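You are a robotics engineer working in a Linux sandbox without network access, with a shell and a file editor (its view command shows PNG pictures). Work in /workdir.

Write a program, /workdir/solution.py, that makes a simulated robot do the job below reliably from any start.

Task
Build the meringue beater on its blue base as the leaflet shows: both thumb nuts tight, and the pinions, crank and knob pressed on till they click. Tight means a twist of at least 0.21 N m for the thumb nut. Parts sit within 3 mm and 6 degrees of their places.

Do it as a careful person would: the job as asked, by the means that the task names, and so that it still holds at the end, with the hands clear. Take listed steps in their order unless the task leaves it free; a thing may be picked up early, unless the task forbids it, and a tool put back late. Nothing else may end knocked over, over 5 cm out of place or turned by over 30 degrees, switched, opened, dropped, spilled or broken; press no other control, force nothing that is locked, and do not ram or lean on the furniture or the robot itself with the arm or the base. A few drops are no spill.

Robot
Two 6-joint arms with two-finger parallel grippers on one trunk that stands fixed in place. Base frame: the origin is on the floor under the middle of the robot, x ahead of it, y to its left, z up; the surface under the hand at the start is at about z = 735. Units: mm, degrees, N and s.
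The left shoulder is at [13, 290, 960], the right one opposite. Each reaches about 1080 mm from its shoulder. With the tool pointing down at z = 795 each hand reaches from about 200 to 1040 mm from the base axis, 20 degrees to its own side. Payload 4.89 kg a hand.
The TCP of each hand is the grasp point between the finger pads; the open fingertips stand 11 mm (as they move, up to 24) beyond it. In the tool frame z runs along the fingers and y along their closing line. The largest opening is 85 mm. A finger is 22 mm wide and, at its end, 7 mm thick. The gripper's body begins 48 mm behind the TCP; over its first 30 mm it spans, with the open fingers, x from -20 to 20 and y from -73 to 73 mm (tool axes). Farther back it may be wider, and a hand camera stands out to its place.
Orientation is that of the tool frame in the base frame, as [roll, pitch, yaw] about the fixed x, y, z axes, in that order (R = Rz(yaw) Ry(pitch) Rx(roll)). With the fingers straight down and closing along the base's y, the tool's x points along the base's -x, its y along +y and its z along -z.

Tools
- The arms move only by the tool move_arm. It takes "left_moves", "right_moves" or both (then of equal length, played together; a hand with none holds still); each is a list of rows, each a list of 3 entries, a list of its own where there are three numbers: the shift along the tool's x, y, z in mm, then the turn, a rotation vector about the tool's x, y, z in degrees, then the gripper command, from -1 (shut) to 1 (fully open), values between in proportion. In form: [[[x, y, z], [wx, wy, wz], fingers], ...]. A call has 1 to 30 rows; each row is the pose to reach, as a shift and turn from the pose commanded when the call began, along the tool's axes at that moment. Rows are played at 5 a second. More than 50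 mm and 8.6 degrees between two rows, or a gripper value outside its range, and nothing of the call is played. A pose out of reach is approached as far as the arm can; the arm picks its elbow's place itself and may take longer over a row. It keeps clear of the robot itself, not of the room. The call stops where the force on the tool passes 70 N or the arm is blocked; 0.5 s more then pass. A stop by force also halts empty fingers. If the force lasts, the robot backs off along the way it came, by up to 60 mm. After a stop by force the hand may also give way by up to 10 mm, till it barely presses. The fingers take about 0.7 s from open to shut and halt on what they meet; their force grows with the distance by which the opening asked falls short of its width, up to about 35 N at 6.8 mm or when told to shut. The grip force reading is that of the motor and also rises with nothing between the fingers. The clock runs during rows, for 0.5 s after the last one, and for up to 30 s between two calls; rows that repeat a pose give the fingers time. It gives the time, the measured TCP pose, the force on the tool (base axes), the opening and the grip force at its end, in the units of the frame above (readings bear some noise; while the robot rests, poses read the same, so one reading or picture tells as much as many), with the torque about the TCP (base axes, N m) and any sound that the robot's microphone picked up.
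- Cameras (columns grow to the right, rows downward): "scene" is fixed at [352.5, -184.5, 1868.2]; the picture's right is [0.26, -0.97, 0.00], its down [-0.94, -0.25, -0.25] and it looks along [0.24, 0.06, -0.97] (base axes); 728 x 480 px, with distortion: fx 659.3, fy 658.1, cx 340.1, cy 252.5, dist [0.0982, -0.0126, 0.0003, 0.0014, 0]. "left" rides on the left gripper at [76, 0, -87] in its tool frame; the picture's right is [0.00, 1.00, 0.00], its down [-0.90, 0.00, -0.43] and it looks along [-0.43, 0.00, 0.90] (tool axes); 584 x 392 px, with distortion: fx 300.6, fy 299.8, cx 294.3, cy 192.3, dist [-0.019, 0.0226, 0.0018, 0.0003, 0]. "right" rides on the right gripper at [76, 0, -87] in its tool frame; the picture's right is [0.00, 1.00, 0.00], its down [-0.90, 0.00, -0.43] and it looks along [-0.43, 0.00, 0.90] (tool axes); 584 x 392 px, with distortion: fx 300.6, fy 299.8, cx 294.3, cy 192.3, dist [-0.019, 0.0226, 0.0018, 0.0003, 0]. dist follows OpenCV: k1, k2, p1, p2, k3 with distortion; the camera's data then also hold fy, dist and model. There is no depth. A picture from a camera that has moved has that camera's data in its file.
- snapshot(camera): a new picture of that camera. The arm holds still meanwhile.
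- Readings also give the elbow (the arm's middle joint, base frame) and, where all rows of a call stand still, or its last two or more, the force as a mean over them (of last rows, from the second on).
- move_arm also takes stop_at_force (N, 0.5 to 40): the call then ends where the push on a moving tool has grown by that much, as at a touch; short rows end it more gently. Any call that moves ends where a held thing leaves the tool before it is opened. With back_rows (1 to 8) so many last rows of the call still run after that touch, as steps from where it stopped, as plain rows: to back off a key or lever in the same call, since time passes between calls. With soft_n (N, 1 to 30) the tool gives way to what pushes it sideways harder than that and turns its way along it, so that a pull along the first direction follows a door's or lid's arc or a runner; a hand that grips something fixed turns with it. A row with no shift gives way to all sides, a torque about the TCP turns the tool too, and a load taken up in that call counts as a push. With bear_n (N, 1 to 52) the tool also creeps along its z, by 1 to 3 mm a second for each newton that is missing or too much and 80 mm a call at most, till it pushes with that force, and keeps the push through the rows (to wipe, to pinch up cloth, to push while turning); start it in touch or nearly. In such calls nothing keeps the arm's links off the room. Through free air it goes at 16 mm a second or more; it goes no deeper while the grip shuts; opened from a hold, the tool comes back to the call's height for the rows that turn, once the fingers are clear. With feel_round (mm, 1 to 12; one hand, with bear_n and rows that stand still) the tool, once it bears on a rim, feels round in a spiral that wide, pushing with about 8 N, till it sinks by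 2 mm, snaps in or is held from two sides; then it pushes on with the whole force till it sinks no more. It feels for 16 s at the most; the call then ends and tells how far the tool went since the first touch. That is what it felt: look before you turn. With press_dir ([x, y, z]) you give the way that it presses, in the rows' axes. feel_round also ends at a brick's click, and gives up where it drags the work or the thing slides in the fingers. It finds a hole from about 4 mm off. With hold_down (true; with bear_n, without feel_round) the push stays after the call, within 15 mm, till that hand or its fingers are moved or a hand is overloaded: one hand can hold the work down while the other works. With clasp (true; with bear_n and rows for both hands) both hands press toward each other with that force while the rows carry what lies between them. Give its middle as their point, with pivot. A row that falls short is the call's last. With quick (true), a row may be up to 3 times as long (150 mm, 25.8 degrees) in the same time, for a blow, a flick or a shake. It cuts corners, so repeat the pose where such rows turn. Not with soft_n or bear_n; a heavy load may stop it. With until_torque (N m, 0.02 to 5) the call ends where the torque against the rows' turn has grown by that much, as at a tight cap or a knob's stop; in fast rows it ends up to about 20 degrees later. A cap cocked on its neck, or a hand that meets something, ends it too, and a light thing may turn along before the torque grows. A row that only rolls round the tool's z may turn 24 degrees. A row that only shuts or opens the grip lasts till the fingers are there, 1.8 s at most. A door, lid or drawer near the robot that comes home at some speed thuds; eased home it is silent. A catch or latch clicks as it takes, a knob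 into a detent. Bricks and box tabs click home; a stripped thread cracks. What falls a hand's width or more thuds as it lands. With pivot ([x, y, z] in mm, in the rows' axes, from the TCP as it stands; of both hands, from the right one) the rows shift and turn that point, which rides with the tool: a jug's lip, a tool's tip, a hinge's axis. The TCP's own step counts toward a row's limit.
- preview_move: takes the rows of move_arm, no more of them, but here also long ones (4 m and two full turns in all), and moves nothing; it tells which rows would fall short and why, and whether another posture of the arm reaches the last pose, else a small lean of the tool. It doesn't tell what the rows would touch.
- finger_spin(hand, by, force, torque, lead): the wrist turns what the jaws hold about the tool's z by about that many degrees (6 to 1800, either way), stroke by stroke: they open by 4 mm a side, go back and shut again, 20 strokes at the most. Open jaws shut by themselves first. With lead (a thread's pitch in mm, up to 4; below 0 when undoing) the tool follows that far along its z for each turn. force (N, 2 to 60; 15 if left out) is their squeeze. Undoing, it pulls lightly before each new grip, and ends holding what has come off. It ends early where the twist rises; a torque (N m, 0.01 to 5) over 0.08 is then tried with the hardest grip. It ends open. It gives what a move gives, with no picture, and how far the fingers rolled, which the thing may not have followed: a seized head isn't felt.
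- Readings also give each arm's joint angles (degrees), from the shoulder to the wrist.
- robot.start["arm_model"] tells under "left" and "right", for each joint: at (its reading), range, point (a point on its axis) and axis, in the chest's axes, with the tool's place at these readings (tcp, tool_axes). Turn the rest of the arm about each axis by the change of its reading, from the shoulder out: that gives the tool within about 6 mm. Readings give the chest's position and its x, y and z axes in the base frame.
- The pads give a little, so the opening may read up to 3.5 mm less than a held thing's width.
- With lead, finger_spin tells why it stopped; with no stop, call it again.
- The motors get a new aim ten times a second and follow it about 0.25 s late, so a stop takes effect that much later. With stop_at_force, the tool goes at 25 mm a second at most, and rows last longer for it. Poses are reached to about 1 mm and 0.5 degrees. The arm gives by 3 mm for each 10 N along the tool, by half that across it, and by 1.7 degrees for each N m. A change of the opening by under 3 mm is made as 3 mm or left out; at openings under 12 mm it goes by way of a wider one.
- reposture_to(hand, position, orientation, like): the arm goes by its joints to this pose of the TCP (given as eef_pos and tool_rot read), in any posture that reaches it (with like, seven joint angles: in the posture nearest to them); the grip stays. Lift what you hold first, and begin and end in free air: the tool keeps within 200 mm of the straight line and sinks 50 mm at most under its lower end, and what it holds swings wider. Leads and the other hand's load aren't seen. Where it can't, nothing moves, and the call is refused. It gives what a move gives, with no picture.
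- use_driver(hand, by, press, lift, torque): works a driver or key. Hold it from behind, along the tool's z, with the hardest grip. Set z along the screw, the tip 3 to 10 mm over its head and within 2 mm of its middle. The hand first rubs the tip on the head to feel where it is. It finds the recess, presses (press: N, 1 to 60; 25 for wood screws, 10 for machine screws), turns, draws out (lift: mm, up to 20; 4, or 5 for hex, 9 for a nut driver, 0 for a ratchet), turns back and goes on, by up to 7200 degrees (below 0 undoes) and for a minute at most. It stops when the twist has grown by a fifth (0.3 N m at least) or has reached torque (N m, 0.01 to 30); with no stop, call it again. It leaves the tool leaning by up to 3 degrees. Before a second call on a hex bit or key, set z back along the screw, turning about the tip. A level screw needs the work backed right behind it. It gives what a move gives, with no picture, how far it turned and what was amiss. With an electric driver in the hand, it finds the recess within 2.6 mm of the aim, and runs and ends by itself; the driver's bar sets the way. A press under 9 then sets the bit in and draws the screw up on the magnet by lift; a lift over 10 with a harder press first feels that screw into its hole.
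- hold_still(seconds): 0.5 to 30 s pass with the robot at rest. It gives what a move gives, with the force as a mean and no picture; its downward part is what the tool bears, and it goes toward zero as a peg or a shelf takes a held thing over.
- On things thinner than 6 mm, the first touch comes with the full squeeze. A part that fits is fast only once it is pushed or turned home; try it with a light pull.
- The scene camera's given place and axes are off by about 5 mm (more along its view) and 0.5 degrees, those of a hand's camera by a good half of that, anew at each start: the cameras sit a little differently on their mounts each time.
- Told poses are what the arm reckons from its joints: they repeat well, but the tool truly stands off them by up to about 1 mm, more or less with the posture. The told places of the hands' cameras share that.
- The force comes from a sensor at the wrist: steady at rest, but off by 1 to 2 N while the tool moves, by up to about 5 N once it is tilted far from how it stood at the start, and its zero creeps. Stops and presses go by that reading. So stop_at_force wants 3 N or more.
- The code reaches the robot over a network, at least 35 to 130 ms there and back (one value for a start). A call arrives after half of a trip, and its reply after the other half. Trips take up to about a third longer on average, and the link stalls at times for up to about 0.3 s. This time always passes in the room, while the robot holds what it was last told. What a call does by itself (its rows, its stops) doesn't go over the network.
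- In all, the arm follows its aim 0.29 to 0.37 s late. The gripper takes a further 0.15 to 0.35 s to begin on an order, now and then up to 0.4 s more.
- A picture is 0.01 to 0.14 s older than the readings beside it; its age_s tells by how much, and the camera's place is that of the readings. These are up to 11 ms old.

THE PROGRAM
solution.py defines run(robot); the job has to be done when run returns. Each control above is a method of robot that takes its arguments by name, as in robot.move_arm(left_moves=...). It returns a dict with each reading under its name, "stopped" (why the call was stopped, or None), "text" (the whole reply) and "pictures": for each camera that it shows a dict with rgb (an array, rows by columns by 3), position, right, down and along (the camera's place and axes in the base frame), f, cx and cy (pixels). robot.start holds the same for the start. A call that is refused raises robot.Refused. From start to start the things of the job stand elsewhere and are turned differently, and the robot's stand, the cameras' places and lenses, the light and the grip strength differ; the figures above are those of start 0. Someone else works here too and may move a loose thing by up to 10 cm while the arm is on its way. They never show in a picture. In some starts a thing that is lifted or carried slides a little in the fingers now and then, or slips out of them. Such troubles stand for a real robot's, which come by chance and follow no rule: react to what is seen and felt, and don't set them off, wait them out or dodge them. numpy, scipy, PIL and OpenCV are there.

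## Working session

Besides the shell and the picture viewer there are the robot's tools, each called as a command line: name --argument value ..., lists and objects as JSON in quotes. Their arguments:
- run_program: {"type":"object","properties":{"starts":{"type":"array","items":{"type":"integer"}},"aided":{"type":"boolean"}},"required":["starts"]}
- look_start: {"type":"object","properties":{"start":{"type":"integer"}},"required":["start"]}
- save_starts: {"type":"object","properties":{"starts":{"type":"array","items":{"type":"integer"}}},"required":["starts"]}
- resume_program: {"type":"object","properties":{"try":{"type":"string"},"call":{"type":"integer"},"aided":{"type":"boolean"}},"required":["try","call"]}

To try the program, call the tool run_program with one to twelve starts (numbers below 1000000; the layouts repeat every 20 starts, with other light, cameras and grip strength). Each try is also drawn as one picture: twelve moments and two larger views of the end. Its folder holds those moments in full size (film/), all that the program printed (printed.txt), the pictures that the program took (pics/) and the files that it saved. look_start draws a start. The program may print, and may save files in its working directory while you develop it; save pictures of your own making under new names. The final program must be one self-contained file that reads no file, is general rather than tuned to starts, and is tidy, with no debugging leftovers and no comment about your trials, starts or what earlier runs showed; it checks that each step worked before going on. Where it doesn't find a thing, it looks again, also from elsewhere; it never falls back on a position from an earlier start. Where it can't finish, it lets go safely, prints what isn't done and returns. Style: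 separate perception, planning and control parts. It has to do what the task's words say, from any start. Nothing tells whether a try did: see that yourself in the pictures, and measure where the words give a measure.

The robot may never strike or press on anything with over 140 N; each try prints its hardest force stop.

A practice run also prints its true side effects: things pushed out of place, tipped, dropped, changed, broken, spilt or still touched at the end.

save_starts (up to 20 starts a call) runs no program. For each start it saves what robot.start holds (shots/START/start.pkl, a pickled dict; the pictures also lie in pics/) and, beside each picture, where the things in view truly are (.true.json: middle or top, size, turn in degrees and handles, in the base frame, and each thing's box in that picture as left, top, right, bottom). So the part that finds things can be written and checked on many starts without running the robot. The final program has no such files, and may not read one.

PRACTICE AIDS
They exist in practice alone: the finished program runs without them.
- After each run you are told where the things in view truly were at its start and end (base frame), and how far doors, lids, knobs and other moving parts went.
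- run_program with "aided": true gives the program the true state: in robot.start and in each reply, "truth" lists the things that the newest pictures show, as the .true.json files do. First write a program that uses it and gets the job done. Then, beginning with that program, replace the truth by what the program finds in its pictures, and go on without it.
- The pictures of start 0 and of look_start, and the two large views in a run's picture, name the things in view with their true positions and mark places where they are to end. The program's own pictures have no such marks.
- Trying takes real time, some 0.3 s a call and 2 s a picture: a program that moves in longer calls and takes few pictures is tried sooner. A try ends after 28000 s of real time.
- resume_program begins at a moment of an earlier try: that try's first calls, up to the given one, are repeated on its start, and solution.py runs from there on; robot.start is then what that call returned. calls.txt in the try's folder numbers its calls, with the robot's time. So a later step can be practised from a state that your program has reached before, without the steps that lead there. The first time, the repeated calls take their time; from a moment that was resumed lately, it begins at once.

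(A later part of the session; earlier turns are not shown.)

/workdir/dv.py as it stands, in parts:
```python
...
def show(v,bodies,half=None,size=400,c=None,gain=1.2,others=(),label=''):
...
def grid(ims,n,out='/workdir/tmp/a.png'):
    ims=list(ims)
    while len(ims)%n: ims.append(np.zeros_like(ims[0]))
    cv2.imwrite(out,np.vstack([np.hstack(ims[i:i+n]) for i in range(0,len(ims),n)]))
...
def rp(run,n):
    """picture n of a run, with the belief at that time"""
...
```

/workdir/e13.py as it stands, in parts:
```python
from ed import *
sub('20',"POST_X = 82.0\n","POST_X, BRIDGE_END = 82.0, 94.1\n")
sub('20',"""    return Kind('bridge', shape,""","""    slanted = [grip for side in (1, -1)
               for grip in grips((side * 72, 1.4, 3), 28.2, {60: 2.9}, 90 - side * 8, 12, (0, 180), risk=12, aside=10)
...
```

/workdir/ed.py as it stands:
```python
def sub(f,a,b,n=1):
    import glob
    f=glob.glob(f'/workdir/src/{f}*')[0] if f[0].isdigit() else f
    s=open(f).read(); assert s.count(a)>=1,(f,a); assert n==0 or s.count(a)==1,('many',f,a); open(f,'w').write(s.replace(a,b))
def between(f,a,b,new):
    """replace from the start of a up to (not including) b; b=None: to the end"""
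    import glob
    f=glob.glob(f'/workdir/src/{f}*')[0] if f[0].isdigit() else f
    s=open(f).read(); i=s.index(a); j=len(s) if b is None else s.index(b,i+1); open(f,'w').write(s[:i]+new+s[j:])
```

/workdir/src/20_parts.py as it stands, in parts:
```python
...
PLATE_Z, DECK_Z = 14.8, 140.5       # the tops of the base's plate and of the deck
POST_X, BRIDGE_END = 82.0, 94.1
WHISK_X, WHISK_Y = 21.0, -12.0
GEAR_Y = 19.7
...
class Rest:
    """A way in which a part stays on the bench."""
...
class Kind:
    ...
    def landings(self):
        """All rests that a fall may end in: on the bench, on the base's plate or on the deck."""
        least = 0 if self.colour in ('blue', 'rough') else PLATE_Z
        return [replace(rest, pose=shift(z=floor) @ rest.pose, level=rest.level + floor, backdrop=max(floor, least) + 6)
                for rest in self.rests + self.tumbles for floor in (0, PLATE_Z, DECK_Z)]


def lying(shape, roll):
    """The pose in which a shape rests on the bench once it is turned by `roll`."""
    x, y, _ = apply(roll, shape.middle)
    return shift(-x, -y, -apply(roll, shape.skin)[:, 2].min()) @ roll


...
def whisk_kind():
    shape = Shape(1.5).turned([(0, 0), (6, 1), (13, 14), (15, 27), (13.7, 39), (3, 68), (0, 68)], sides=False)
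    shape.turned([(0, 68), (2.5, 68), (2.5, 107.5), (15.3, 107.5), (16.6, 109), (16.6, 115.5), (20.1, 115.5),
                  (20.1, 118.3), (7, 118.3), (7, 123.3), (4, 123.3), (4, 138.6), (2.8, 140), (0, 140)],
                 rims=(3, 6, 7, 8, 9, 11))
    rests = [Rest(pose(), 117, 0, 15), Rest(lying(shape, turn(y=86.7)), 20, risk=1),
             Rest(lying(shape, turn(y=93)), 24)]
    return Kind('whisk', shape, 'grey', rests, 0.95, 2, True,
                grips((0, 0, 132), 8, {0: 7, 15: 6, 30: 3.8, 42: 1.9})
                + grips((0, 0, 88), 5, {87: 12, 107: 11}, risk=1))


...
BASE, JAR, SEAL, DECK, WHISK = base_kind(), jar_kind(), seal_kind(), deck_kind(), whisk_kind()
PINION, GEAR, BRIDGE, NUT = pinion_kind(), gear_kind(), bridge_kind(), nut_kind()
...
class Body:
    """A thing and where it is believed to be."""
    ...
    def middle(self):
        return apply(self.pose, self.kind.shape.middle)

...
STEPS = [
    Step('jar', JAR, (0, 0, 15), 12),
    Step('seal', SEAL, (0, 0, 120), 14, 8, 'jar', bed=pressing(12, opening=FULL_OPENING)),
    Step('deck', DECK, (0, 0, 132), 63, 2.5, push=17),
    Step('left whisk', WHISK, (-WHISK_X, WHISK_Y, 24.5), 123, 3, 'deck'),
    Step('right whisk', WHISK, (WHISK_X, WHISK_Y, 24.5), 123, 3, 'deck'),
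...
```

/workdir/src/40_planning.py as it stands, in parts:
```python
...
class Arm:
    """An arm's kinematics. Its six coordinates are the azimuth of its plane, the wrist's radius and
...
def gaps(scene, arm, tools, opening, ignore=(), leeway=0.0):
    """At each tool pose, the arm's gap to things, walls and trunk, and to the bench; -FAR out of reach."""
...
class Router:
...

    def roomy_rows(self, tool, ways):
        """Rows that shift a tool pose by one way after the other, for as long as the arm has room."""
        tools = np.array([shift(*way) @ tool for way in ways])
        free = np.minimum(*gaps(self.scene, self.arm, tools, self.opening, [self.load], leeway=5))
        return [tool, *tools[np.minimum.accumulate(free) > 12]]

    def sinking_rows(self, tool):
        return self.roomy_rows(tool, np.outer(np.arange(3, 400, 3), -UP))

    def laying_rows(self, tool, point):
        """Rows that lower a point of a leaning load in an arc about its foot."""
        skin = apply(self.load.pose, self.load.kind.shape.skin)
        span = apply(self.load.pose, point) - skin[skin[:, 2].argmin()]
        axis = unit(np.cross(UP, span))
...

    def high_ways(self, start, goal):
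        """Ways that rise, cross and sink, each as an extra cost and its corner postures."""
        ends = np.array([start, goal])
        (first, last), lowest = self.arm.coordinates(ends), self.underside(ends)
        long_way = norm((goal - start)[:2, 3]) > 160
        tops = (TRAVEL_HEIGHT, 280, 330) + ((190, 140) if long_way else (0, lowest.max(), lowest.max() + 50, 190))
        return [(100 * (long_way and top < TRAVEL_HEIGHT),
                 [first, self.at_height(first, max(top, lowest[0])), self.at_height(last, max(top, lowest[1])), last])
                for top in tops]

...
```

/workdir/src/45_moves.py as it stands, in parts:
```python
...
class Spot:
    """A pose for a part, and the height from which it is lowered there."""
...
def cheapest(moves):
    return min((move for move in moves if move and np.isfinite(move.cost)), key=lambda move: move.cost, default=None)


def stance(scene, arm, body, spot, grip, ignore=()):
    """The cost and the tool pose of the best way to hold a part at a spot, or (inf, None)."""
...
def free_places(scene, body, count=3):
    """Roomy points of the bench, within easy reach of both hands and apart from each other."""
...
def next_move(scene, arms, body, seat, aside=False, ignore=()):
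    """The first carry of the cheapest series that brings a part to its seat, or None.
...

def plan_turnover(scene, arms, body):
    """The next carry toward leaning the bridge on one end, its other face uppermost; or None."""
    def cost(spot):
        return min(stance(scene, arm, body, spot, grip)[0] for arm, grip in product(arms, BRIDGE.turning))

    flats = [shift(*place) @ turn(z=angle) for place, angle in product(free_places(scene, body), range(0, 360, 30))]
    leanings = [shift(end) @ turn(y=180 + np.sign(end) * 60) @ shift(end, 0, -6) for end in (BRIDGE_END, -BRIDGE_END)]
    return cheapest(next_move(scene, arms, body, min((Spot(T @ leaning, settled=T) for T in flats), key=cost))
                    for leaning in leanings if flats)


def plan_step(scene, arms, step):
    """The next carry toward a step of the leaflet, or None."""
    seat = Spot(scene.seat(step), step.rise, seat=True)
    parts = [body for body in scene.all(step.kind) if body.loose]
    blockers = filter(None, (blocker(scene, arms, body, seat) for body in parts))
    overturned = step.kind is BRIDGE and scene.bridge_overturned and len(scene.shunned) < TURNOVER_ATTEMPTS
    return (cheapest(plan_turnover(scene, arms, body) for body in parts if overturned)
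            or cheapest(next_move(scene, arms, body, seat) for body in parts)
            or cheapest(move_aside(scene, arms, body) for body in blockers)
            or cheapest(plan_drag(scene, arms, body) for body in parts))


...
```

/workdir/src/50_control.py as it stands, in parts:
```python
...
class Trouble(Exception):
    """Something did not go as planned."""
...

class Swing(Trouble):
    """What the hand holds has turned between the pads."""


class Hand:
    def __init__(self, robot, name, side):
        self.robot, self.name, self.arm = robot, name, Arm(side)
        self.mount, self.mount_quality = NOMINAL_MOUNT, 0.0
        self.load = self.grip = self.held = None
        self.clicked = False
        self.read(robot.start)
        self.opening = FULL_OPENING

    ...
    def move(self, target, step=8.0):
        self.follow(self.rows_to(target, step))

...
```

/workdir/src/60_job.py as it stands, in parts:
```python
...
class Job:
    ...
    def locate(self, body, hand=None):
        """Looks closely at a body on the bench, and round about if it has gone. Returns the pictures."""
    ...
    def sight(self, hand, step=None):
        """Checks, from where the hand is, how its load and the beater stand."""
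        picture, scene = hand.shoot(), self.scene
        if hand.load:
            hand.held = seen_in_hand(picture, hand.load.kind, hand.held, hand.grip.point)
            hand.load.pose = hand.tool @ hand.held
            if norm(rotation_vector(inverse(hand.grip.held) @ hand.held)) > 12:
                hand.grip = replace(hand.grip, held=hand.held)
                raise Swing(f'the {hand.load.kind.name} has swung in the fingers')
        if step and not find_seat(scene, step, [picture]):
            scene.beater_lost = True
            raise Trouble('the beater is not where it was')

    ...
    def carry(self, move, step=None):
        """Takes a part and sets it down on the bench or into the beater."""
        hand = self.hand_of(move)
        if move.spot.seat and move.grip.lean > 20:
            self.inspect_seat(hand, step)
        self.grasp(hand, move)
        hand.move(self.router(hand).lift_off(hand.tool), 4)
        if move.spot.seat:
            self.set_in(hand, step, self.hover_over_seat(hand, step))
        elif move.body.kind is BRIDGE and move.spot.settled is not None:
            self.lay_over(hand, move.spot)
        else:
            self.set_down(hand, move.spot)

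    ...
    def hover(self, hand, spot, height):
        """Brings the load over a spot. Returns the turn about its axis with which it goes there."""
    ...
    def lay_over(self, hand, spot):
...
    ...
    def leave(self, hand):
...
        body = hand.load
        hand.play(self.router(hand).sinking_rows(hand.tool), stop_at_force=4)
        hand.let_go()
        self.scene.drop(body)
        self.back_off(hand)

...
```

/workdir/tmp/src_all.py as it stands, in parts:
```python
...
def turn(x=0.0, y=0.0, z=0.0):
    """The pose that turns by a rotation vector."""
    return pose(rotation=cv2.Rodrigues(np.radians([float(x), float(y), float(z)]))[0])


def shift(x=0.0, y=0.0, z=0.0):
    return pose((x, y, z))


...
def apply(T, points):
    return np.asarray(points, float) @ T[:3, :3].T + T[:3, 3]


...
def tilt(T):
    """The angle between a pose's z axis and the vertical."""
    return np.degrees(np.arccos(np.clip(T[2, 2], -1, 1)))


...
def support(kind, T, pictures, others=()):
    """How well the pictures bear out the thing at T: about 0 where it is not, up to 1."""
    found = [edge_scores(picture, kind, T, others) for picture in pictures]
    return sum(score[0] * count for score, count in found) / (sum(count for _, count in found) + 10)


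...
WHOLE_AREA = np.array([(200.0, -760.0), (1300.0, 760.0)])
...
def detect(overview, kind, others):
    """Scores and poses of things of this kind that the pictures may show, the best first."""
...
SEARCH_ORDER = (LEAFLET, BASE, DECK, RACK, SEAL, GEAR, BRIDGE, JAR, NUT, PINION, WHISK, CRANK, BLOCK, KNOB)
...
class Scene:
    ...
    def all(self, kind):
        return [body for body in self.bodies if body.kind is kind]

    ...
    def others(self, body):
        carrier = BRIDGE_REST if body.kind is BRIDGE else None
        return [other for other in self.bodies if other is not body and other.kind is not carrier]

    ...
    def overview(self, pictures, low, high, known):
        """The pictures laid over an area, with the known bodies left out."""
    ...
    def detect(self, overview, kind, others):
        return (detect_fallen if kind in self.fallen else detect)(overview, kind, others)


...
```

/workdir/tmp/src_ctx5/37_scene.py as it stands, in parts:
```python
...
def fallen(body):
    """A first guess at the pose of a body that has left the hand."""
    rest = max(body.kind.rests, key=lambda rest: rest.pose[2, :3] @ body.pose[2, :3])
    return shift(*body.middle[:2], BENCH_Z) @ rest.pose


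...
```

View /workdir/runs/040_start310/film.png

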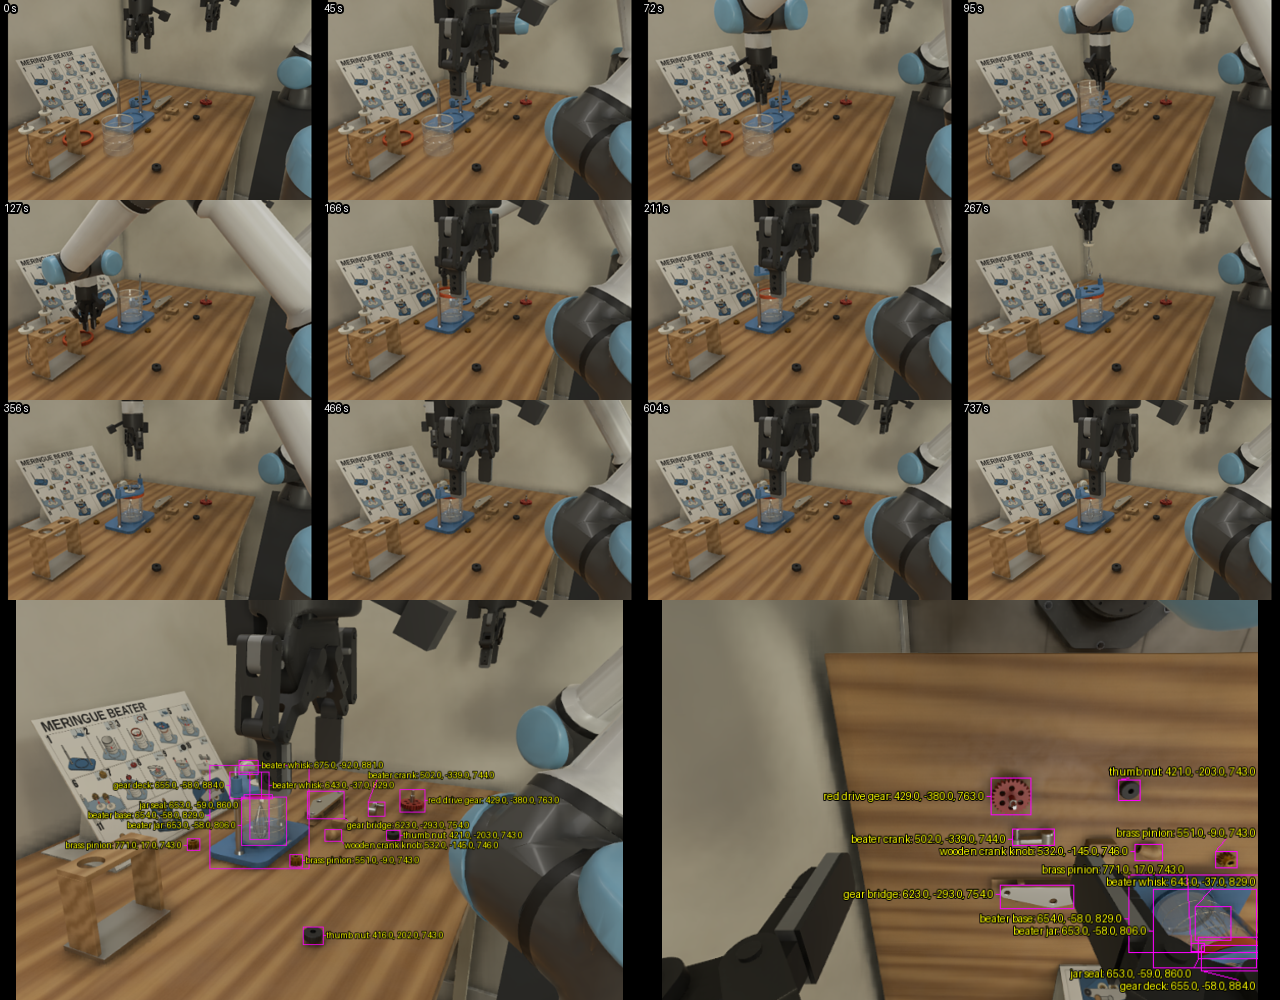

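```bash
cd /workdir; cat > b2.py <<'E'
from dv import *
ims=[]
for n in (39,40,41,42,49,50,51,52):
    v=rp('040_start310',n); ims.append(show(v,[],110,400,(665,-80,880),1.2))
    print(n,[(t['centre'],t['yaw'],t['tilt'],t['foot_top_z']) for t in v.truth if t['name']=='beater whisk'],v.eye)
grid(ims,4)
E
python3 b2.py; cat src/36_fallen.py
```

```text
39 [([675.0, -92.0, 881.0], 30.0, 100, [846.0, 916.0]), ([643.0, -37.0, 829.0], 130.0, 0, [759.0, 899.0])] [ 686.98  -22.48 1070.47]
40 [([675.0, -92.0, 881.0], 30.0, 100, [846.0, 916.0]), ([643.0, -37.0, 829.0], 130.0, 0, [759.0, 899.0])] [ 665.25 -148.63 1070.11]
41 [([675.0, -92.0, 881.0], 30.0, 100, [846.0, 916.0]), ([643.0, -37.0, 829.0], 130.0, 0, [759.0, 899.0])] [ 690.77  -18.03 1092.4 ]
42 [([675.0, -92.0, 881.0], 30.0, 100, [846.0, 916.0]), ([643.0, -37.0, 829.0], 130.0, 0, [759.0, 899.0])] [ 667.75 -154.23 1091.81]
49 [([675.0, -92.0, 881.0], 30.0, 100, [846.0, 916.0]), ([643.0, -37.0, 829.0], 130.0, 0, [759.0, 899.0])] [ 592.33  -96.26 1143.2 ]
50 [([675.0, -92.0, 881.0], 30.0, 100, [846.0, 916.0]), ([643.0, -37.0, 829.0], 130.0, 0, [759.0, 899.0])] [ 718.99  -93.17 1142.8 ]
51 [([675.0, -92.0, 881.0], 30.0, 100, [846.0, 916.0]), ([643.0, -37.0, 829.0], 130.0, 0, [759.0, 899.0])] [ 682.1   -96.2  1004.33]
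52 [([675.0, -92.0, 881.0], 30.0, 100, [846.0, 916.0]), ([643.0, -37.0, 829.0], 130.0, 0, [759.0, 899.0])] [ 772.23  -54.76 1005.47]
# ----------------------------------------------------------------------------
# Perception, part 3: finding a part that has fallen
# ----------------------------------------------------------------------------


def coloured_points(overview, kind, others):
    """Points of the space over an overview, outside the known bodies, that show a kind's colour."""
    spans = [np.arange(0, length, 5.0) for length in (*(4 * CELL * overview.blocks), 200)]
    points = np.stack(np.meshgrid(*spans), -1).reshape(len(spans[1]), -1, 3) + (*overview.corner, BENCH_Z + 3)
    points = points[overview.colour_at(kind.colour, points) > 0.4]
    for other in others:
        points = points[other.distance(points, 2) > 2]
    return points


def coloured_poses(overview, kind, points):
    """Distinct poses, the best first, in which a thing's skin shows its colour; climbed to from random ones."""
    random, shape = np.random.default_rng(0), kind.shape
    skin = shape.skin[random.permutation(len(shape.skin))[:70]] - shape.middle

    def scores(turns, middles):
        placed = middles[:, None] + skin @ turns.transpose(0, 2, 1)
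        return (overview.colour_at(kind.colour, placed) - (placed[..., 2] < BENCH_Z - 2)).mean(1)

    turns = Rotation.from_quat(random.normal(size=(6000, 4))).as_matrix()
    middles = random.choice(points, 6000) - (turns @ random.choice(skin, 6000)[..., None])[..., 0]
    best = np.argsort(-scores(turns, middles))[:120]
    for stride in shape.size * np.geomspace(0.12, 0.015, 9):
        steps = random.normal(size=(2, 120, 30, 3)) * (np.arange(30) > 0)[:, None] * stride
        turns = Rotation.from_rotvec(steps[0].reshape(-1, 3) * 2.5 / shape.size).as_matrix() @ turns[best].repeat(30, 0)
        middles = middles[best].repeat(30, 0) + steps[1].reshape(-1, 3) / 2
        found = scores(turns, middles)
        best = found.reshape(120, 30).argmax(1) + 30 * np.arange(120)
    poses, axes = [], slice(2 if kind.round else 0, 3)
    for index in sorted(best, key=lambda index: -found[index]):
        T = pose(middles[index], turns[index])
        if all(norm((T - kept)[:3, 3]) > shape.size / 4 or np.abs((T - kept)[:3, axes]).max() > 0.2 for kept in poses):
            poses.append(T)
    return [T @ shift(*-shape.middle) for T in poses]


def slanted(kind, T):
    """A pose, and those near it in which the thing lies aslant, with one side on something else."""
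    low, high = kind.shape.bounds
    x, y = np.degrees(np.arcsin(np.minimum(15 / (high - low)[1::-1], 0.4)))
    floor = apply(T, kind.shape.skin)[:, 2].min()
    floor = floor if floor > BENCH_Z + 2 * PLATE_Z else BENCH_Z
    poses = [T @ about(kind.shape.middle, turn(*angles)) for angles in ((x, 0), (-x, 0), (0, y), (0, -y))]
    return [T] + [shift(z=floor - apply(guess, kind.shape.skin)[:, 2].min()) @ guess for guess in poses]


def fit_freely(kind, T, pictures, others):
    """The support and the pose near T that fit the pictures best. The support is docked for the freedom of
    the fit, the more so the smaller the thing is, and where nothing is known to hold it up."""
    T = search(kind, T, pictures, others, 6)[0]
    T = fit([Body(kind, T)], pictures, np.array([4, 4, 5, 5, 5, 6]), others, (6, 4, 3, 2, 1.5, 1.5)) @ T
    skin = apply(T, kind.shape.skin)
    held_up = any(other.distance(skin, 3).min() < 2.5 for other in others)
    impossible = skin[:, 2].min() < BENCH_Z - 2 or overlaps(Body(kind, T), others)
    return support(kind, T, pictures, others) - (3 if held_up else 10) / kind.shape.size - impossible, T


def best_fit(kind, fits, pictures, others):
    """Of supports and poses, the likeness, support and pose that edges and colours bear out best."""
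    return max(((likeness(kind, T, pictures, others), backing, T) for backing, T in fits),
               key=lambda option: option[0] / 2 + option[1])


def detect_anyhow(overview, kind, others):
    """The score and pose of a thing of this kind in any pose at all, if its edges clearly bear that out."""
    points = coloured_points(overview, kind, others)
    guesses = [(T, nearest_pictures(overview.pictures, Body(kind, T), others))
               for T in (coloured_poses(overview, kind, points)[:12] if len(points) else ())]
    fits = [fit_freely(kind, T, pictures, others) for T, pictures in guesses if len(pictures) > 1]
    colour, backing, T = best_fit(kind, fits, overview.pictures, others) if fits else (0, 0, None)
    return [(colour + backing, T)] if backing > 0.38 else []


def borne(body, others):
    """Whether a body rests on the bench, or on or by a part of the beater."""
    floor = apply(body.pose, body.kind.shape.skin)[:, 2].min()
    under = np.array([[*body.middle[:2], floor - 3]])
    return floor < BENCH_Z + 2 or any(other.distance(under)[0] < body.kind.shape.size / 4
                                      for other in others if other.built_in)


def detect_landed(overview, kind, others):
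    """Scores and poses of things that lie any way up on the bench or the beater, flat or aslant."""
    rough = [(score, Body(kind, T), rest) for rest in kind.landings for score, T in candidates(overview, kind, rest, 4)]
    rough = [item for item in rough if borne(item[1], others)]
    found = []
    while rough and len(found) < 4:
        score, first, _ = max(rough, key=lambda item: item[0])
        here = [item for item in rough if norm(item[1].middle - first.middle) < 10 + kind.shape.size / 3]
        rough = [item for item in rough if item not in here and item[0] > 0.25 * score]
        pictures = nearest_pictures(overview.pictures, first, others)
        if pictures:
            fits = [settle(kind, body.pose, pictures, others, *doubts(kind, rest))
                    for _, body, rest in sorted(here, key=lambda item: -item[0])[:9]]
            fits = sorted(fits, key=lambda option: option[0] + likeness(kind, option[1], pictures, others) / 2)[-2:]
            fits += [fit_freely(kind, guess, pictures, others) for _, T in fits for guess in slanted(kind, T)]
            colour, backing, T = best_fit(kind, fits, pictures, others)
            backing = min(backing, support(kind, T, nearest_pictures(overview.pictures, Body(kind, T), others), others))
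            found.append((min(score + 0.2 * bool(kind.marks), colour + 0.2, 6 * backing) + backing, T))
    return found


def detect_fallen(overview, kind, others):
    """Scores and poses, the best first, of things of a kind that has fallen."""
    found = [(score, T) for score, T in detect_landed(overview, kind, others) if not overlaps(Body(kind, T), others)]
    if kind.colour not in ('glass', 'rough') and all(score < kind.sure + 0.2 for score, _ in found):
        found += detect_anyhow(overview, kind, others)
    return sorted(found, key=lambda item: -item[0])
```

View /workdir/tmp/a.png

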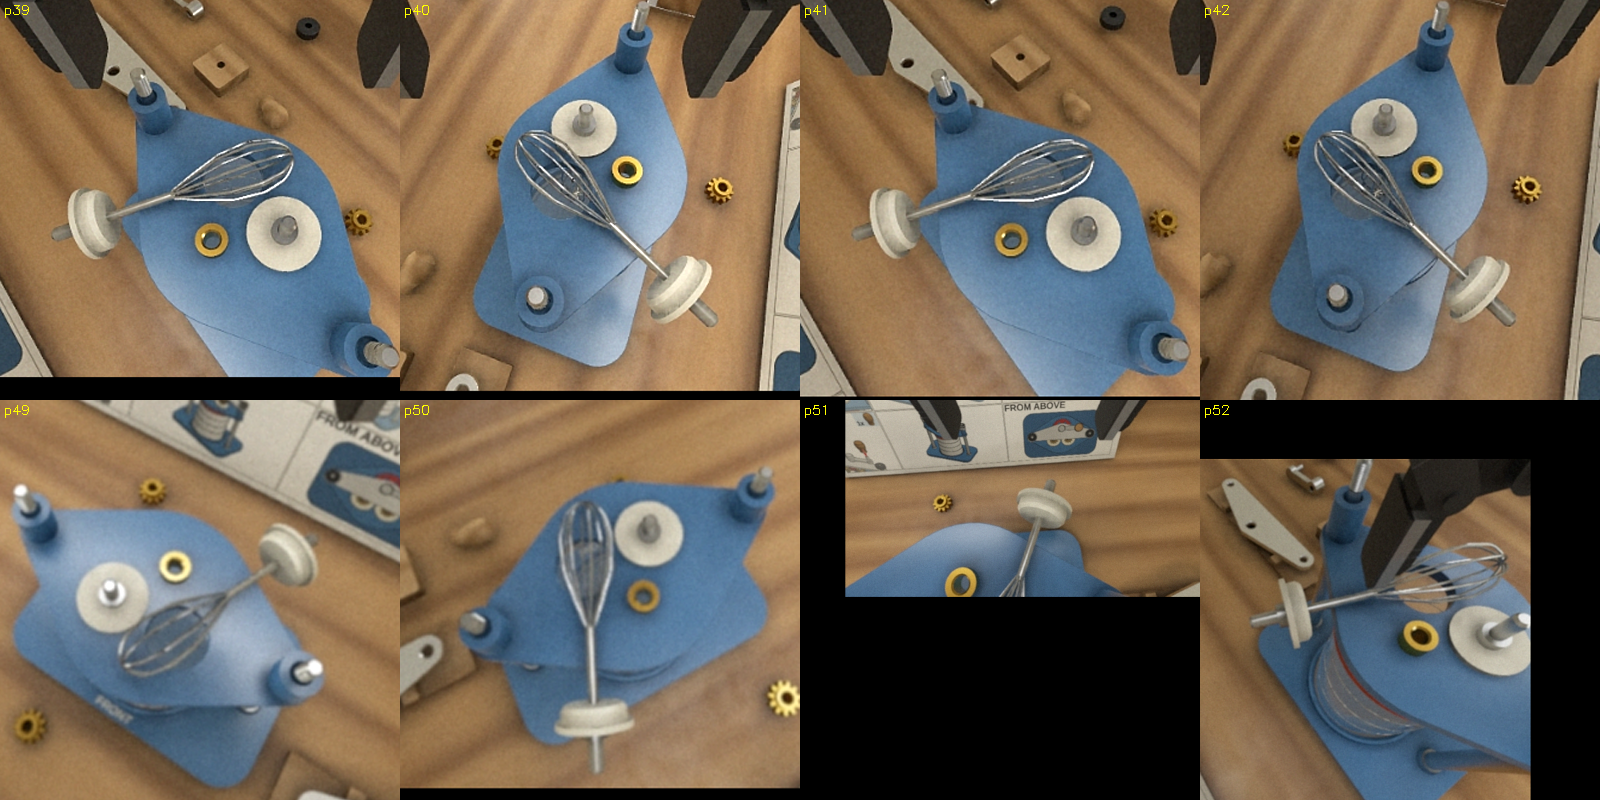

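```bash
cd /workdir; sed -n '/^def candidates/,$p' src/35_survey.py; grep -n "^def \|^class \|    def " src/35_survey.py; sed -n '/def set_down/,/def set_in(/p' src/60_job.py
```

```text
def candidates(overview, kind, rest, count):
    """Poses at which the colours suggest a thing that rests in the given way, with their scores."""
    plane, _ = overview.plane(kind.colour, rest.level, rest.backdrop)
    weights = stencil(kind, rest)
    middle = (len(weights) - 1) / 2
    step = np.clip(np.degrees(3.5 / middle), 4, 20)
    turns = np.arange(0, rest.period, step) if rest.period > 60 else [0]
    best, angle = np.full((2, *plane.shape), -1, np.float32), np.zeros((2, *plane.shape))
    for degrees in turns:
        turned = cv2.warpAffine(weights, cv2.getRotationMatrix2D((middle, middle), -degrees, 1), weights.shape)
        score, half = cv2.filter2D(plane, -1, turned, borderType=cv2.BORDER_REPLICATE), int(degrees >= 180)
        angle[half][score > best[half]] = degrees
        best[half] = np.maximum(best[half], score)
    found, apart = [], max(9, int(middle / 2.5))
    for _ in range(count):
        half, row, column = np.unravel_index(best.argmax(), best.shape)
        T = shift(*overview.point(row, column), BENCH_Z) @ turn(z=angle[half, row, column]) @ rest.pose
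        found.append((float(best.max()), T))
        best[half, max(row - apart, 0):row + apart + 1, max(column - apart, 0):column + apart + 1] = -1
    return found


def nearest_pictures(pictures, body, others, count=3):
    """The pictures that show most of a body."""
    skin = apply(body.pose, body.kind.shape.skin[::len(body.kind.shape.skin) // 40 + 1])
    worth = np.array([picture.visible(skin, others).mean() / norm(picture.eye - body.middle) for picture in pictures])
    return [pictures[i] for i in np.argsort(-worth)[:count] if worth[i] > 0.25 * worth.max()]


def resting_freedom(kind, T):
    """How far a thing that rests on the bench may be off a pose. A lying whisk may be propped up."""
    return np.array([4, 4, 1, 3, 3, 6] if kind is WHISK and tilt(T) > 20 else [4, 4, 0.15, 0.1, 0.1, 6])


def settle(kind, T, pictures, others, radius=6.0, turns=(0,), spins=(0,)):
    """The pose near T at which a thing on the bench best fits the pictures, and its support."""
    fits = []
    for guess in search(kind, T, pictures, others, radius, turns, spins, keep=2):
        fitted = fit([Body(kind, guess)], pictures, resting_freedom(kind, T), others) @ guess
        fits.append((support(kind, fitted, pictures, others), fitted))
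    return max(fits, key=lambda result: result[0])


def overlaps(body, others):
    """Whether a body would lie in another one, not just on it, or under the leaning leaflet."""
    body = Body(body.kind, shift(z=2.5) @ body.pose)
    for other in others:
        if other.kind is LEAFLET and other.distance(body.middle + np.outer(np.arange(0, 270, 10), UP)).min() < 14:
            return True
        for a, b in ((body, other), (other, body)):
            if (b.distance(apply(a.pose, a.kind.shape.skin), 0) < 0.5).mean() > 0.12:
                return True
    return False


def doubts(kind, rest):
    """How far off its colours may place a resting thing: a radius, level turns, and spins about its axis."""
    if kind.colour == 'rough':
        return 10, np.arange(0, rest.period or 1, 20), (0,)
    if rest.period <= 60:
        return 6, np.arange(0, rest.period or 1, 4), (0,)
    if kind is GEAR:
        return 8, np.arange(-40, 41, 8), np.arange(0, 60, 4)
    if kind in (PINION, NUT):
        return 6, np.arange(0, 360, 15), np.arange(0, kind.rests[0].period or 1, 8)
    span = np.degrees(16 / (len(stencil(kind, rest)) * CELL))
    return 6, np.linspace(-span, span, 5), (0,)


def detect(overview, kind, others):
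    """Scores and poses of things of this kind that the pictures may show, the best first."""
    rough = [(score, T, rest) for rest in kind.rests for score, T in candidates(overview, kind, rest, 6)]
    rough = sorted((item for item in rough if not overlaps(Body(kind, item[1]), others)), key=lambda item: -item[0])
    found = []
    for score, T, rest in rough[:8]:
        pictures = nearest_pictures(overview.pictures, Body(kind, T), others)
        if not pictures or score < 0.5 * rough[0][0] and sum(total > kind.sure for total, _ in found) >= kind.count:
            continue
        backing, T = settle(kind, T, pictures, others, *doubts(kind, rest))
        found.append((score + backing, T))
    return sorted(found, key=lambda item: -item[0])


def front_evidence(base, pictures, others):
    """Above zero where the white FRONT label shows on the base's -y side, below zero on the other."""
    x, y = (grid.ravel() for grid in np.meshgrid(np.arange(-36, 36.1, 1.5), np.arange(58, 62.6, 1.5)))
    evidence = 0.0
    for side in (-1, 1):
        points, contrasts = apply(base.pose, np.c_[x, side * y, np.full(len(x), 15.0)]), []
        for picture in pictures:
            seen = picture.visible(points, [base] + others)
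            red = np.log(picture.sample(picture.image, picture.project(points)[None])[0, :, 0] + 6)
            text, plain = red[seen & (np.abs(x) < 14)], red[seen & (np.abs(x) > 21)]
            if min(len(text), len(plain)) > 30:
                contrasts.append(text.mean() - np.median(plain))
        evidence -= side * (np.median(contrasts) - 0.12 if contrasts else 0)
    return evidence
9:def ramp(values, low, high):
14:def colour_layers(picture):
24:def wood_colour(picture):
32:def colours_at(pictures, colour, points, bodies):
38:def colour_share(kind, T, pictures, others):
45:def likeness(kind, T, pictures, others):
52:def cover(picture, points):
64:class Overview:
67:    def __init__(self, pictures, low, high):
73:    def point(self, row, column):
76:    def confine(self, bench):
82:    def hide(self, body):
90:    def plane(self, colour, level, backdrop=0.0):
113:    def colour_at(self, colour, points):
124:def off_grain(brightness):
131:def against_grain(brightness):
137:class Bench:
142:    def to_edge(self, points):
145:    def to_walls(self, points):
149:def find_bench(overview):
162:def stencil(kind, rest):
176:def candidates(overview, kind, rest, count):
198:def nearest_pictures(pictures, body, others, count=3):
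205:def resting_freedom(kind, T):
210:def settle(kind, T, pictures, others, radius=6.0, turns=(0,), spins=(0,)):
219:def overlaps(body, others):
231:def doubts(kind, rest):
245:def detect(overview, kind, others):
259:def front_evidence(base, pictures, others):
    def set_down(self, hand, spot):
        body = hand.load
        aim = spot.pose @ self.hover(hand, spot, 45)
        self.sight(hand)
        hand.feel(shift(z=8) @ aim @ inverse(hand.held), 5)
        hand.feel(shift(z=-3) @ aim @ inverse(hand.held), 1.5, 4)
        if body.pose[2, 3] > aim[2, 3] + LONGEST_SLIDE:
            raise Trouble('something lies where the part was to be set down')
        hand.let_go()
        self.scene.put(body, aim if spot.settled is None else spot.settled)
        self.back_off(hand)

    def lay_over(self, hand, spot):
        """Leans the load on its far end, and lowers the held end while it swivels between the pads."""
        body = hand.load
        self.hover(hand, spot, 45)
        with suppress(Swing):
            self.sight(hand)
        hand.play(self.router(hand).sinking_rows(hand.tool), stop_at_force=4)
        hand.play(self.router(hand).laying_rows(hand.tool, hand.grip.point), stop_at_force=12)
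        hand.let_go()
        self.scene.put(body, spot.settled)
        self.back_off(hand)

    def leave(self, hand):
        """Lowers the load as it hangs, till it touches or the arm has no more room, and lets go of it."""
        body = hand.load
        hand.play(self.router(hand).sinking_rows(hand.tool), stop_at_force=4)
        hand.let_go()
        self.scene.drop(body)
        self.back_off(hand)

    def set_in(self, hand, step, spin):
```

```bash
cd /workdir && sed -n 9,122p src/35_survey.py; sed -n 162,175p src/35_survey.py; cat > e15.py <<'E'
from ed import *
between('40',"    def roomy_rows(","    def high_ways(",'''    def sinking_rows(self, tool):
        """Rows that lead straight down from a tool pose, for as long as the arm has room."""
        tools = np.array([shift(z=-depth) @ tool for depth in range(3, 400, 3)])
        free = np.minimum(*gaps(self.scene, self.arm, tools, self.opening, [self.load], leeway=5))
        return [tool, *tools[np.minimum.accumulate(free) > 12]]

''')
between('60',"    def lay_over(","    def leave(","")
sub('60',"            self.lay_over(hand, move.spot)\n","            self.hover(hand, move.spot, 45)\n            self.leave(hand)\n            self.locate(move.body, hand)\n")
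sub('60',"raise Swing(","raise Trouble(")
between('50',"class Swing(","class Hand:","")
between('45',"def plan_turnover(","def plan_step(",'''def plan_turnover(scene, arms, body):
    """The next carry toward leaning the bridge on one end, its other face uppermost; or None.
    As the hand sinks on, that end slides away and the other one swivels between the pads."""
    def cost(spot):
        return min(stance(scene, arm, body, spot, grip)[0] for arm, grip in product(arms, BRIDGE.turning))

    flats = [shift(*place) @ turn(z=angle) for place, angle in product(free_places(scene, body), range(0, 360, 30))]
    leanings = [shift(-22 * side) @ lying(BRIDGE.shape, turn(y=240 * side)) for side in (1, -1)]
    return cheapest(next_move(scene, arms, body, min((Spot(T @ leaning, settled=T) for T in flats), key=cost))
                    for leaning in leanings if flats)


''')
sub('20',"POST_X, BRIDGE_END = 82.0, 94.1\n","POST_X = 82.0\n")
E
python3 e15.py; python3 - <<'E'
from dv import *
for side in (1,-1):
    e=94.1*side
    print(shift(0.27*e)@turn(y=180+side*60)@shift(e,0,-6)); print(shift(-22*side)@lying(BRIDGE.shape,turn(y=240*side)))
E
```

```text
def ramp(values, low, high):
    return np.clip((values - low) / (high - low), 0, 1)


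@lru_cache(maxsize=8)
def colour_layers(picture):
    """How much each pixel has of each colour, judged against the colour of the bench's wood."""
    red, green, blue = np.moveaxis(np.log(picture.image + 6) - wood_colour(picture), 2, 0)
    cool, fresh = blue - red - 0.16 * ramp(green, 0.25, 0.6), green - red     # sunlit wood looks paler
    blueness = ramp(cool, 0.55, 0.8)
    return {'blue': blueness, 'red': ramp(-fresh, 0.17, 0.3), 'yellow': ramp(fresh - 0.45 * cool, 0.07, 0.15),
            'grey': ramp(cool, 0.2, 0.38) * (1 - blueness), 'foreign': ramp(cool, 0.15, 0.3),
            'glass': picture.ridges / (picture.ridges + 10), 'wood': green, 'rough': green}


def wood_colour(picture):
    """The log colour of the bench in a picture: the median of its warmer pixels."""
    pixels = np.log(picture.image[::3, ::3][picture.unmasked[::3, ::3] > 0] + 6)
    cool, fresh = pixels[:, 2] - pixels[:, 0], pixels[:, 1] - pixels[:, 0]
    warm = (cool < -0.33) & (fresh > -0.45) & (np.abs(fresh - 0.42 * cool) < 0.1)
    return np.median(pixels[warm], axis=0) if warm.sum() > 300 else np.median(pixels, axis=0) + (0.2, 0, -0.3)


def colours_at(pictures, colour, points, bodies):
    """How much of a colour the pictures show at those of the points that they see."""
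    return np.concatenate([picture.sample(colour_layers(picture)[colour], picture.project(points)[None])[0]
                           [picture.visible(points, bodies)] for picture in pictures])


def colour_share(kind, T, pictures, others):
    """How much of the visible skin of a thing at T shows its colour; 1 for kinds that have no clear one."""
    if kind.colour in ('glass', 'rough'):
        return 1.0
    return np.mean([0, *colours_at(pictures, kind.colour, apply(T, kind.shape.skin), [Body(kind, T), *others])])


def likeness(kind, T, pictures, others):
    """The same, but by the colour that shows least where a kind has marks of several."""
    found = [colours_at(pictures, colour, apply(T, points), [Body(kind, T), *others])
             for colour, points in kind.marks.items()]
    return min([values.mean() for values in found if len(values) > 5] or [colour_share(kind, T, pictures, others)])


def cover(picture, points):
    """The pixels within the convex outline of points, with a narrow margin."""
    local = (points - picture.eye) @ picture.camera[:3, :3]
    local, data = local[local[:, 2] > 20], picture.data
    mask = np.zeros((picture.height, picture.width), np.uint8)
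    if len(local) > 2:
        pixels = local[:, :2] / local[:, 2:] * (data['f'], data['fy']) + (data['cx'], data['cy'])
        outline = cv2.convexHull(np.round(pixels).astype(np.int32))
        cv2.polylines(cv2.fillConvexPoly(mask, outline, 1), [outline], True, 1, 3)
    return mask > 0


class Overview:
    """Pictures laid together on level planes over an area of the bench. Rows run along y."""

    def __init__(self, pictures, low, high):
        self.pictures, self.corner = pictures, np.array(low, float)
        self.blocks = np.ceil((high - self.corner) / (4 * CELL)).astype(int)
        self.layers = [colour_layers(picture) for picture in pictures]
        self.heights = [np.where(picture.unmasked > 0, -100, 1000).astype(np.float32) for picture in pictures]

    def point(self, row, column):
        return self.corner + CELL * (np.array([column, row]) + 0.5)

    def confine(self, bench):
        """Leaves out the pixels that show what lies beyond the bench."""
        x, y = np.meshgrid(*np.linspace(bench.low + 15, bench.high - 15, 60).T)
        for picture, heights in zip(self.pictures, self.heights):
            heights[~cover(picture, np.c_[x.ravel(), y.ravel(), np.full(x.size, BENCH_Z)])] = 1000

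    def hide(self, body):
        """Notes how high a known body stands at the pixels that show it."""
        for (picture, heights), lump in product(zip(self.pictures, self.heights), body.kind.shape.lumps):
            if body.kind is not JAR:
                points = apply(body.pose, lump)
                pixels = cover(picture, points)
                heights[pixels] = np.maximum(heights[pixels], points[:, 2].max() - BENCH_Z)

    def plane(self, colour, level, backdrop=0.0):
        """The mean of a colour over the pictures at a height, and where any picture shows that plane.
        What shows against known things taller than the backdrop does not count."""
        x, y = np.meshgrid(*(self.corner[i] + 4 * CELL * (np.arange(self.blocks[i]) + 0.5) for i in (0, 1)))
        points = np.dstack([x, y, np.full_like(x, BENCH_Z + level)])
        tallest = 200 if level > backdrop + 60 else backdrop        # high planes pass in front of most things
        total, weights = 0.0, 1e-6
        for picture, layers, heights in zip(self.pictures, self.layers, self.heights):
            sight = picture.eye - points
            worth = (400 / norm(sight)) ** 2 * unit(sight)[..., 2].clip(0, 1) ** 2
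            worth *= sight @ picture.camera[:3, 2] < 0
            pixels, worth = (cv2.resize(grid.astype(np.float32), None, fx=4, fy=4)
                             for grid in (picture.project(points), worth))
            behind = picture.sample(heights, pixels, cv2.INTER_NEAREST)
            free = picture.contains(pixels) & (behind < tallest)
            values = picture.sample(layers[colour], pixels)
            if colour == 'wood':
                values = off_grain(values)
            elif colour == 'rough':
                values, free = against_grain(values), cv2.erode(free.astype(np.uint8), np.ones((5, 3), np.uint8))
            total, weights = total + worth * free * values, weights + worth * free
        return (total / weights).astype(np.float32), weights > 0.02

    def colour_at(self, colour, points):
        """How well the pictures that have a table of points in view agree that they are of a colour."""
        total, count = 0.4 * np.log(0.05), 0.4
        for picture, layers, heights in zip(self.pictures, self.layers, self.heights):
            pixels = picture.project(points)
            behind = picture.sample(heights, pixels, cv2.INTER_NEAREST)
            free = picture.contains(pixels) & (BENCH_Z + behind < points[..., 2] + 3)
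            total, count = total + free * np.log(0.08 + picture.sample(layers[colour], pixels)), count + free
        return np.exp(total / count)

def stencil(kind, rest):
    """Weights that add up the colour on a resting thing and take off the colour round it."""
    halo = 9.0 if kind.colour == 'rough' else 0.0
    reach = norm(apply(rest.pose, kind.shape.skin)[:, :2]).max() + halo + 12
    span = np.arange(-int(reach / CELL), int(reach / CELL) + 1) * CELL
    x, y = np.meshgrid(span, span)
    body = Body(replace(kind, shape=kind.patch or kind.shape), rest.pose)
    gap = np.min([body.distance(np.c_[x.ravel(), y.ravel(), np.full(x.size, rest.level + dz)], 1.0)
                  for dz in np.linspace(-2, rest.depth, 3 + int(rest.depth / 4))], 0)
    apart = cv2.distanceTransform((gap >= 0.4).reshape(x.shape).astype(np.uint8), cv2.DIST_L2, 5) * CELL
    inside, around = apart <= halo / 2, (apart > halo + 2.5) & (apart < halo + 9)
    return (inside / inside.sum() - rest.contrast * around / around.sum()).astype(np.float32)


[[ -0.5    0.    -0.87 -16.45]
 [  0.     1.     0.     0.  ]
 [  0.87   0.    -0.5   84.49]
 [  0.     0.     0.     1.  ]]
[[ -0.5    0.    -0.87 -19.37]
 [  0.     1.     0.   -11.69]
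 [  0.87   0.    -0.5   84.33]
 [  0.     0.     0.     1.  ]]
[[-0.5   0.    0.87 16.45]
 [ 0.    1.    0.    0.  ]
 [-0.87  0.   -0.5  84.49]
 [ 0.    0.    0.    1.  ]]
[[ -0.5    0.     0.87  19.43]
 [  0.     1.     0.   -11.69]
 [ -0.87   0.    -0.5   84.44]
 [  0.     0.     0.     1.  ]]
```

```bash
cd /workdir && python3 - <<'E'
from ed import *
sub('20',"""             Rest(lying(shape, turn(y=93)), 24)]
""","""             Rest(lying(shape, turn(y=93)), 24)]
    overhanging = Rest(shift(z=6) @ turn(y=100) @ shift(z=-70), 4, depth=10)
""")
sub('20',"""{87: 12, 107: 11}, risk=1))""","""{87: 12, 107: 11}, risk=1), [overhanging])""")
sub('20',"""                for rest in self.rests + self.tumbles for floor in (0, PLATE_Z, DECK_Z)]""","""                for rest in self.rests + self.tumbles for floor in (0, PLATE_Z, DECK_Z)
                if apply(rest.pose, self.shape.skin)[:, 2].min() + floor > -3]""")
E
cat > b3.py <<'E'
from dv import *
arms=[Arm(1),Arm(-1)]; ims=[]
print({k.name:(len(k.landings),3*len(k.rests+k.tumbles)) for k in SEARCH_ORDER})
for ns in ((39,40),(41,42),(49,50),range(43,49)):
    V=[rp('040_start310',n) for n in ns]; sc=rp('040_start310',39).scene; sc.fallen.add(WHISK)
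    b=[b for b in sc.all(WHISK) if b.loose][0]; others=sc.others(b); t=time.time()
    ov=sc.overview(V,*((b.middle[:2]-180,b.middle[:2]+180) if len(V)==2 else WHOLE_AREA),others)
    r=sc.detect(ov,WHISK,others); print(ns,f'{time.time()-t:.0f}s',[(round(s,2),Body(WHISK,T).middle.round(),round(tilt(T)),round(support(WHISK,T,V,others),2)) for s,T in r[:3]])
    b.pose=r[0][1]; ims.append(show(V[1],[b],110,400,(665,-80,880),others=others))
    m=plan_step(sc,arms,STEPS[4]); print('  plan',m and (m.cost,m.grip.lean,m.grip.opening,m.spot.seat,tilt(m.spot.pose)))
grid(ims,4)
E
python3 b3.py
```

```text
{'leaflet': (3, 3), 'base': (3, 3), 'deck': (3, 3), 'rack': (3, 3), 'seal': (6, 6), 'gear': (9, 9), 'bridge': (6, 6), 'jar': (6, 6), 'nut': (12, 12), 'pinion': (12, 12), 'whisk': (10, 12), 'crank': (12, 12), 'block': (3, 3), 'knob': (6, 6)}
(39, 40) 7s [(np.float64(0.78), array([ 635., -201.,  805.]), 0, np.float64(0.16)), (np.float64(0.53), array([ 723., -122.,  805.]), 0, np.float64(0.08)), (np.float64(0.28), array([ 721., -140.,  751.]), 87, np.float64(0.04))]
  plan (np.float64(3.310664446425166), 0, 24.0, True, np.float64(0.055041160791264566))
(41, 42) 8s [(np.float64(0.75), array([ 636., -202.,  805.]), 0, np.float64(0.18)), (np.float64(0.74), array([ 719., -125.,  767.]), 85, np.float64(0.17)), (np.float64(0.57), array([676., -84., 889.]), 87, np.float64(0.23))]
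  plan (np.float64(3.3077566195920527), 0, 24.0, True, np.float64(0.055041160791264566))
(49, 50) 7s [(np.float64(0.71), array([ 729., -112.,  805.]), 0, np.float64(0.12)), (np.float64(0.0), array([ 757., -150.,  752.]), 87, np.float64(-0.0))]
  plan (np.float64(3.569935634250344), 0, 24.0, True, np.float64(0.055041160791264566))
range(43, 49) 13s [(np.float64(0.98), array([ 739., -100.,  806.]), 27, np.float64(0.29)), (np.float64(0.58), array([804., -68., 765.]), 97, np.float64(0.17)), (np.float64(0.57), array([ 607., -209.,  805.]), 0, np.float64(0.13))]
  plan (np.float64(13.483281232212125), 30, 24.0, True, np.float64(0.055041160791264566))
```

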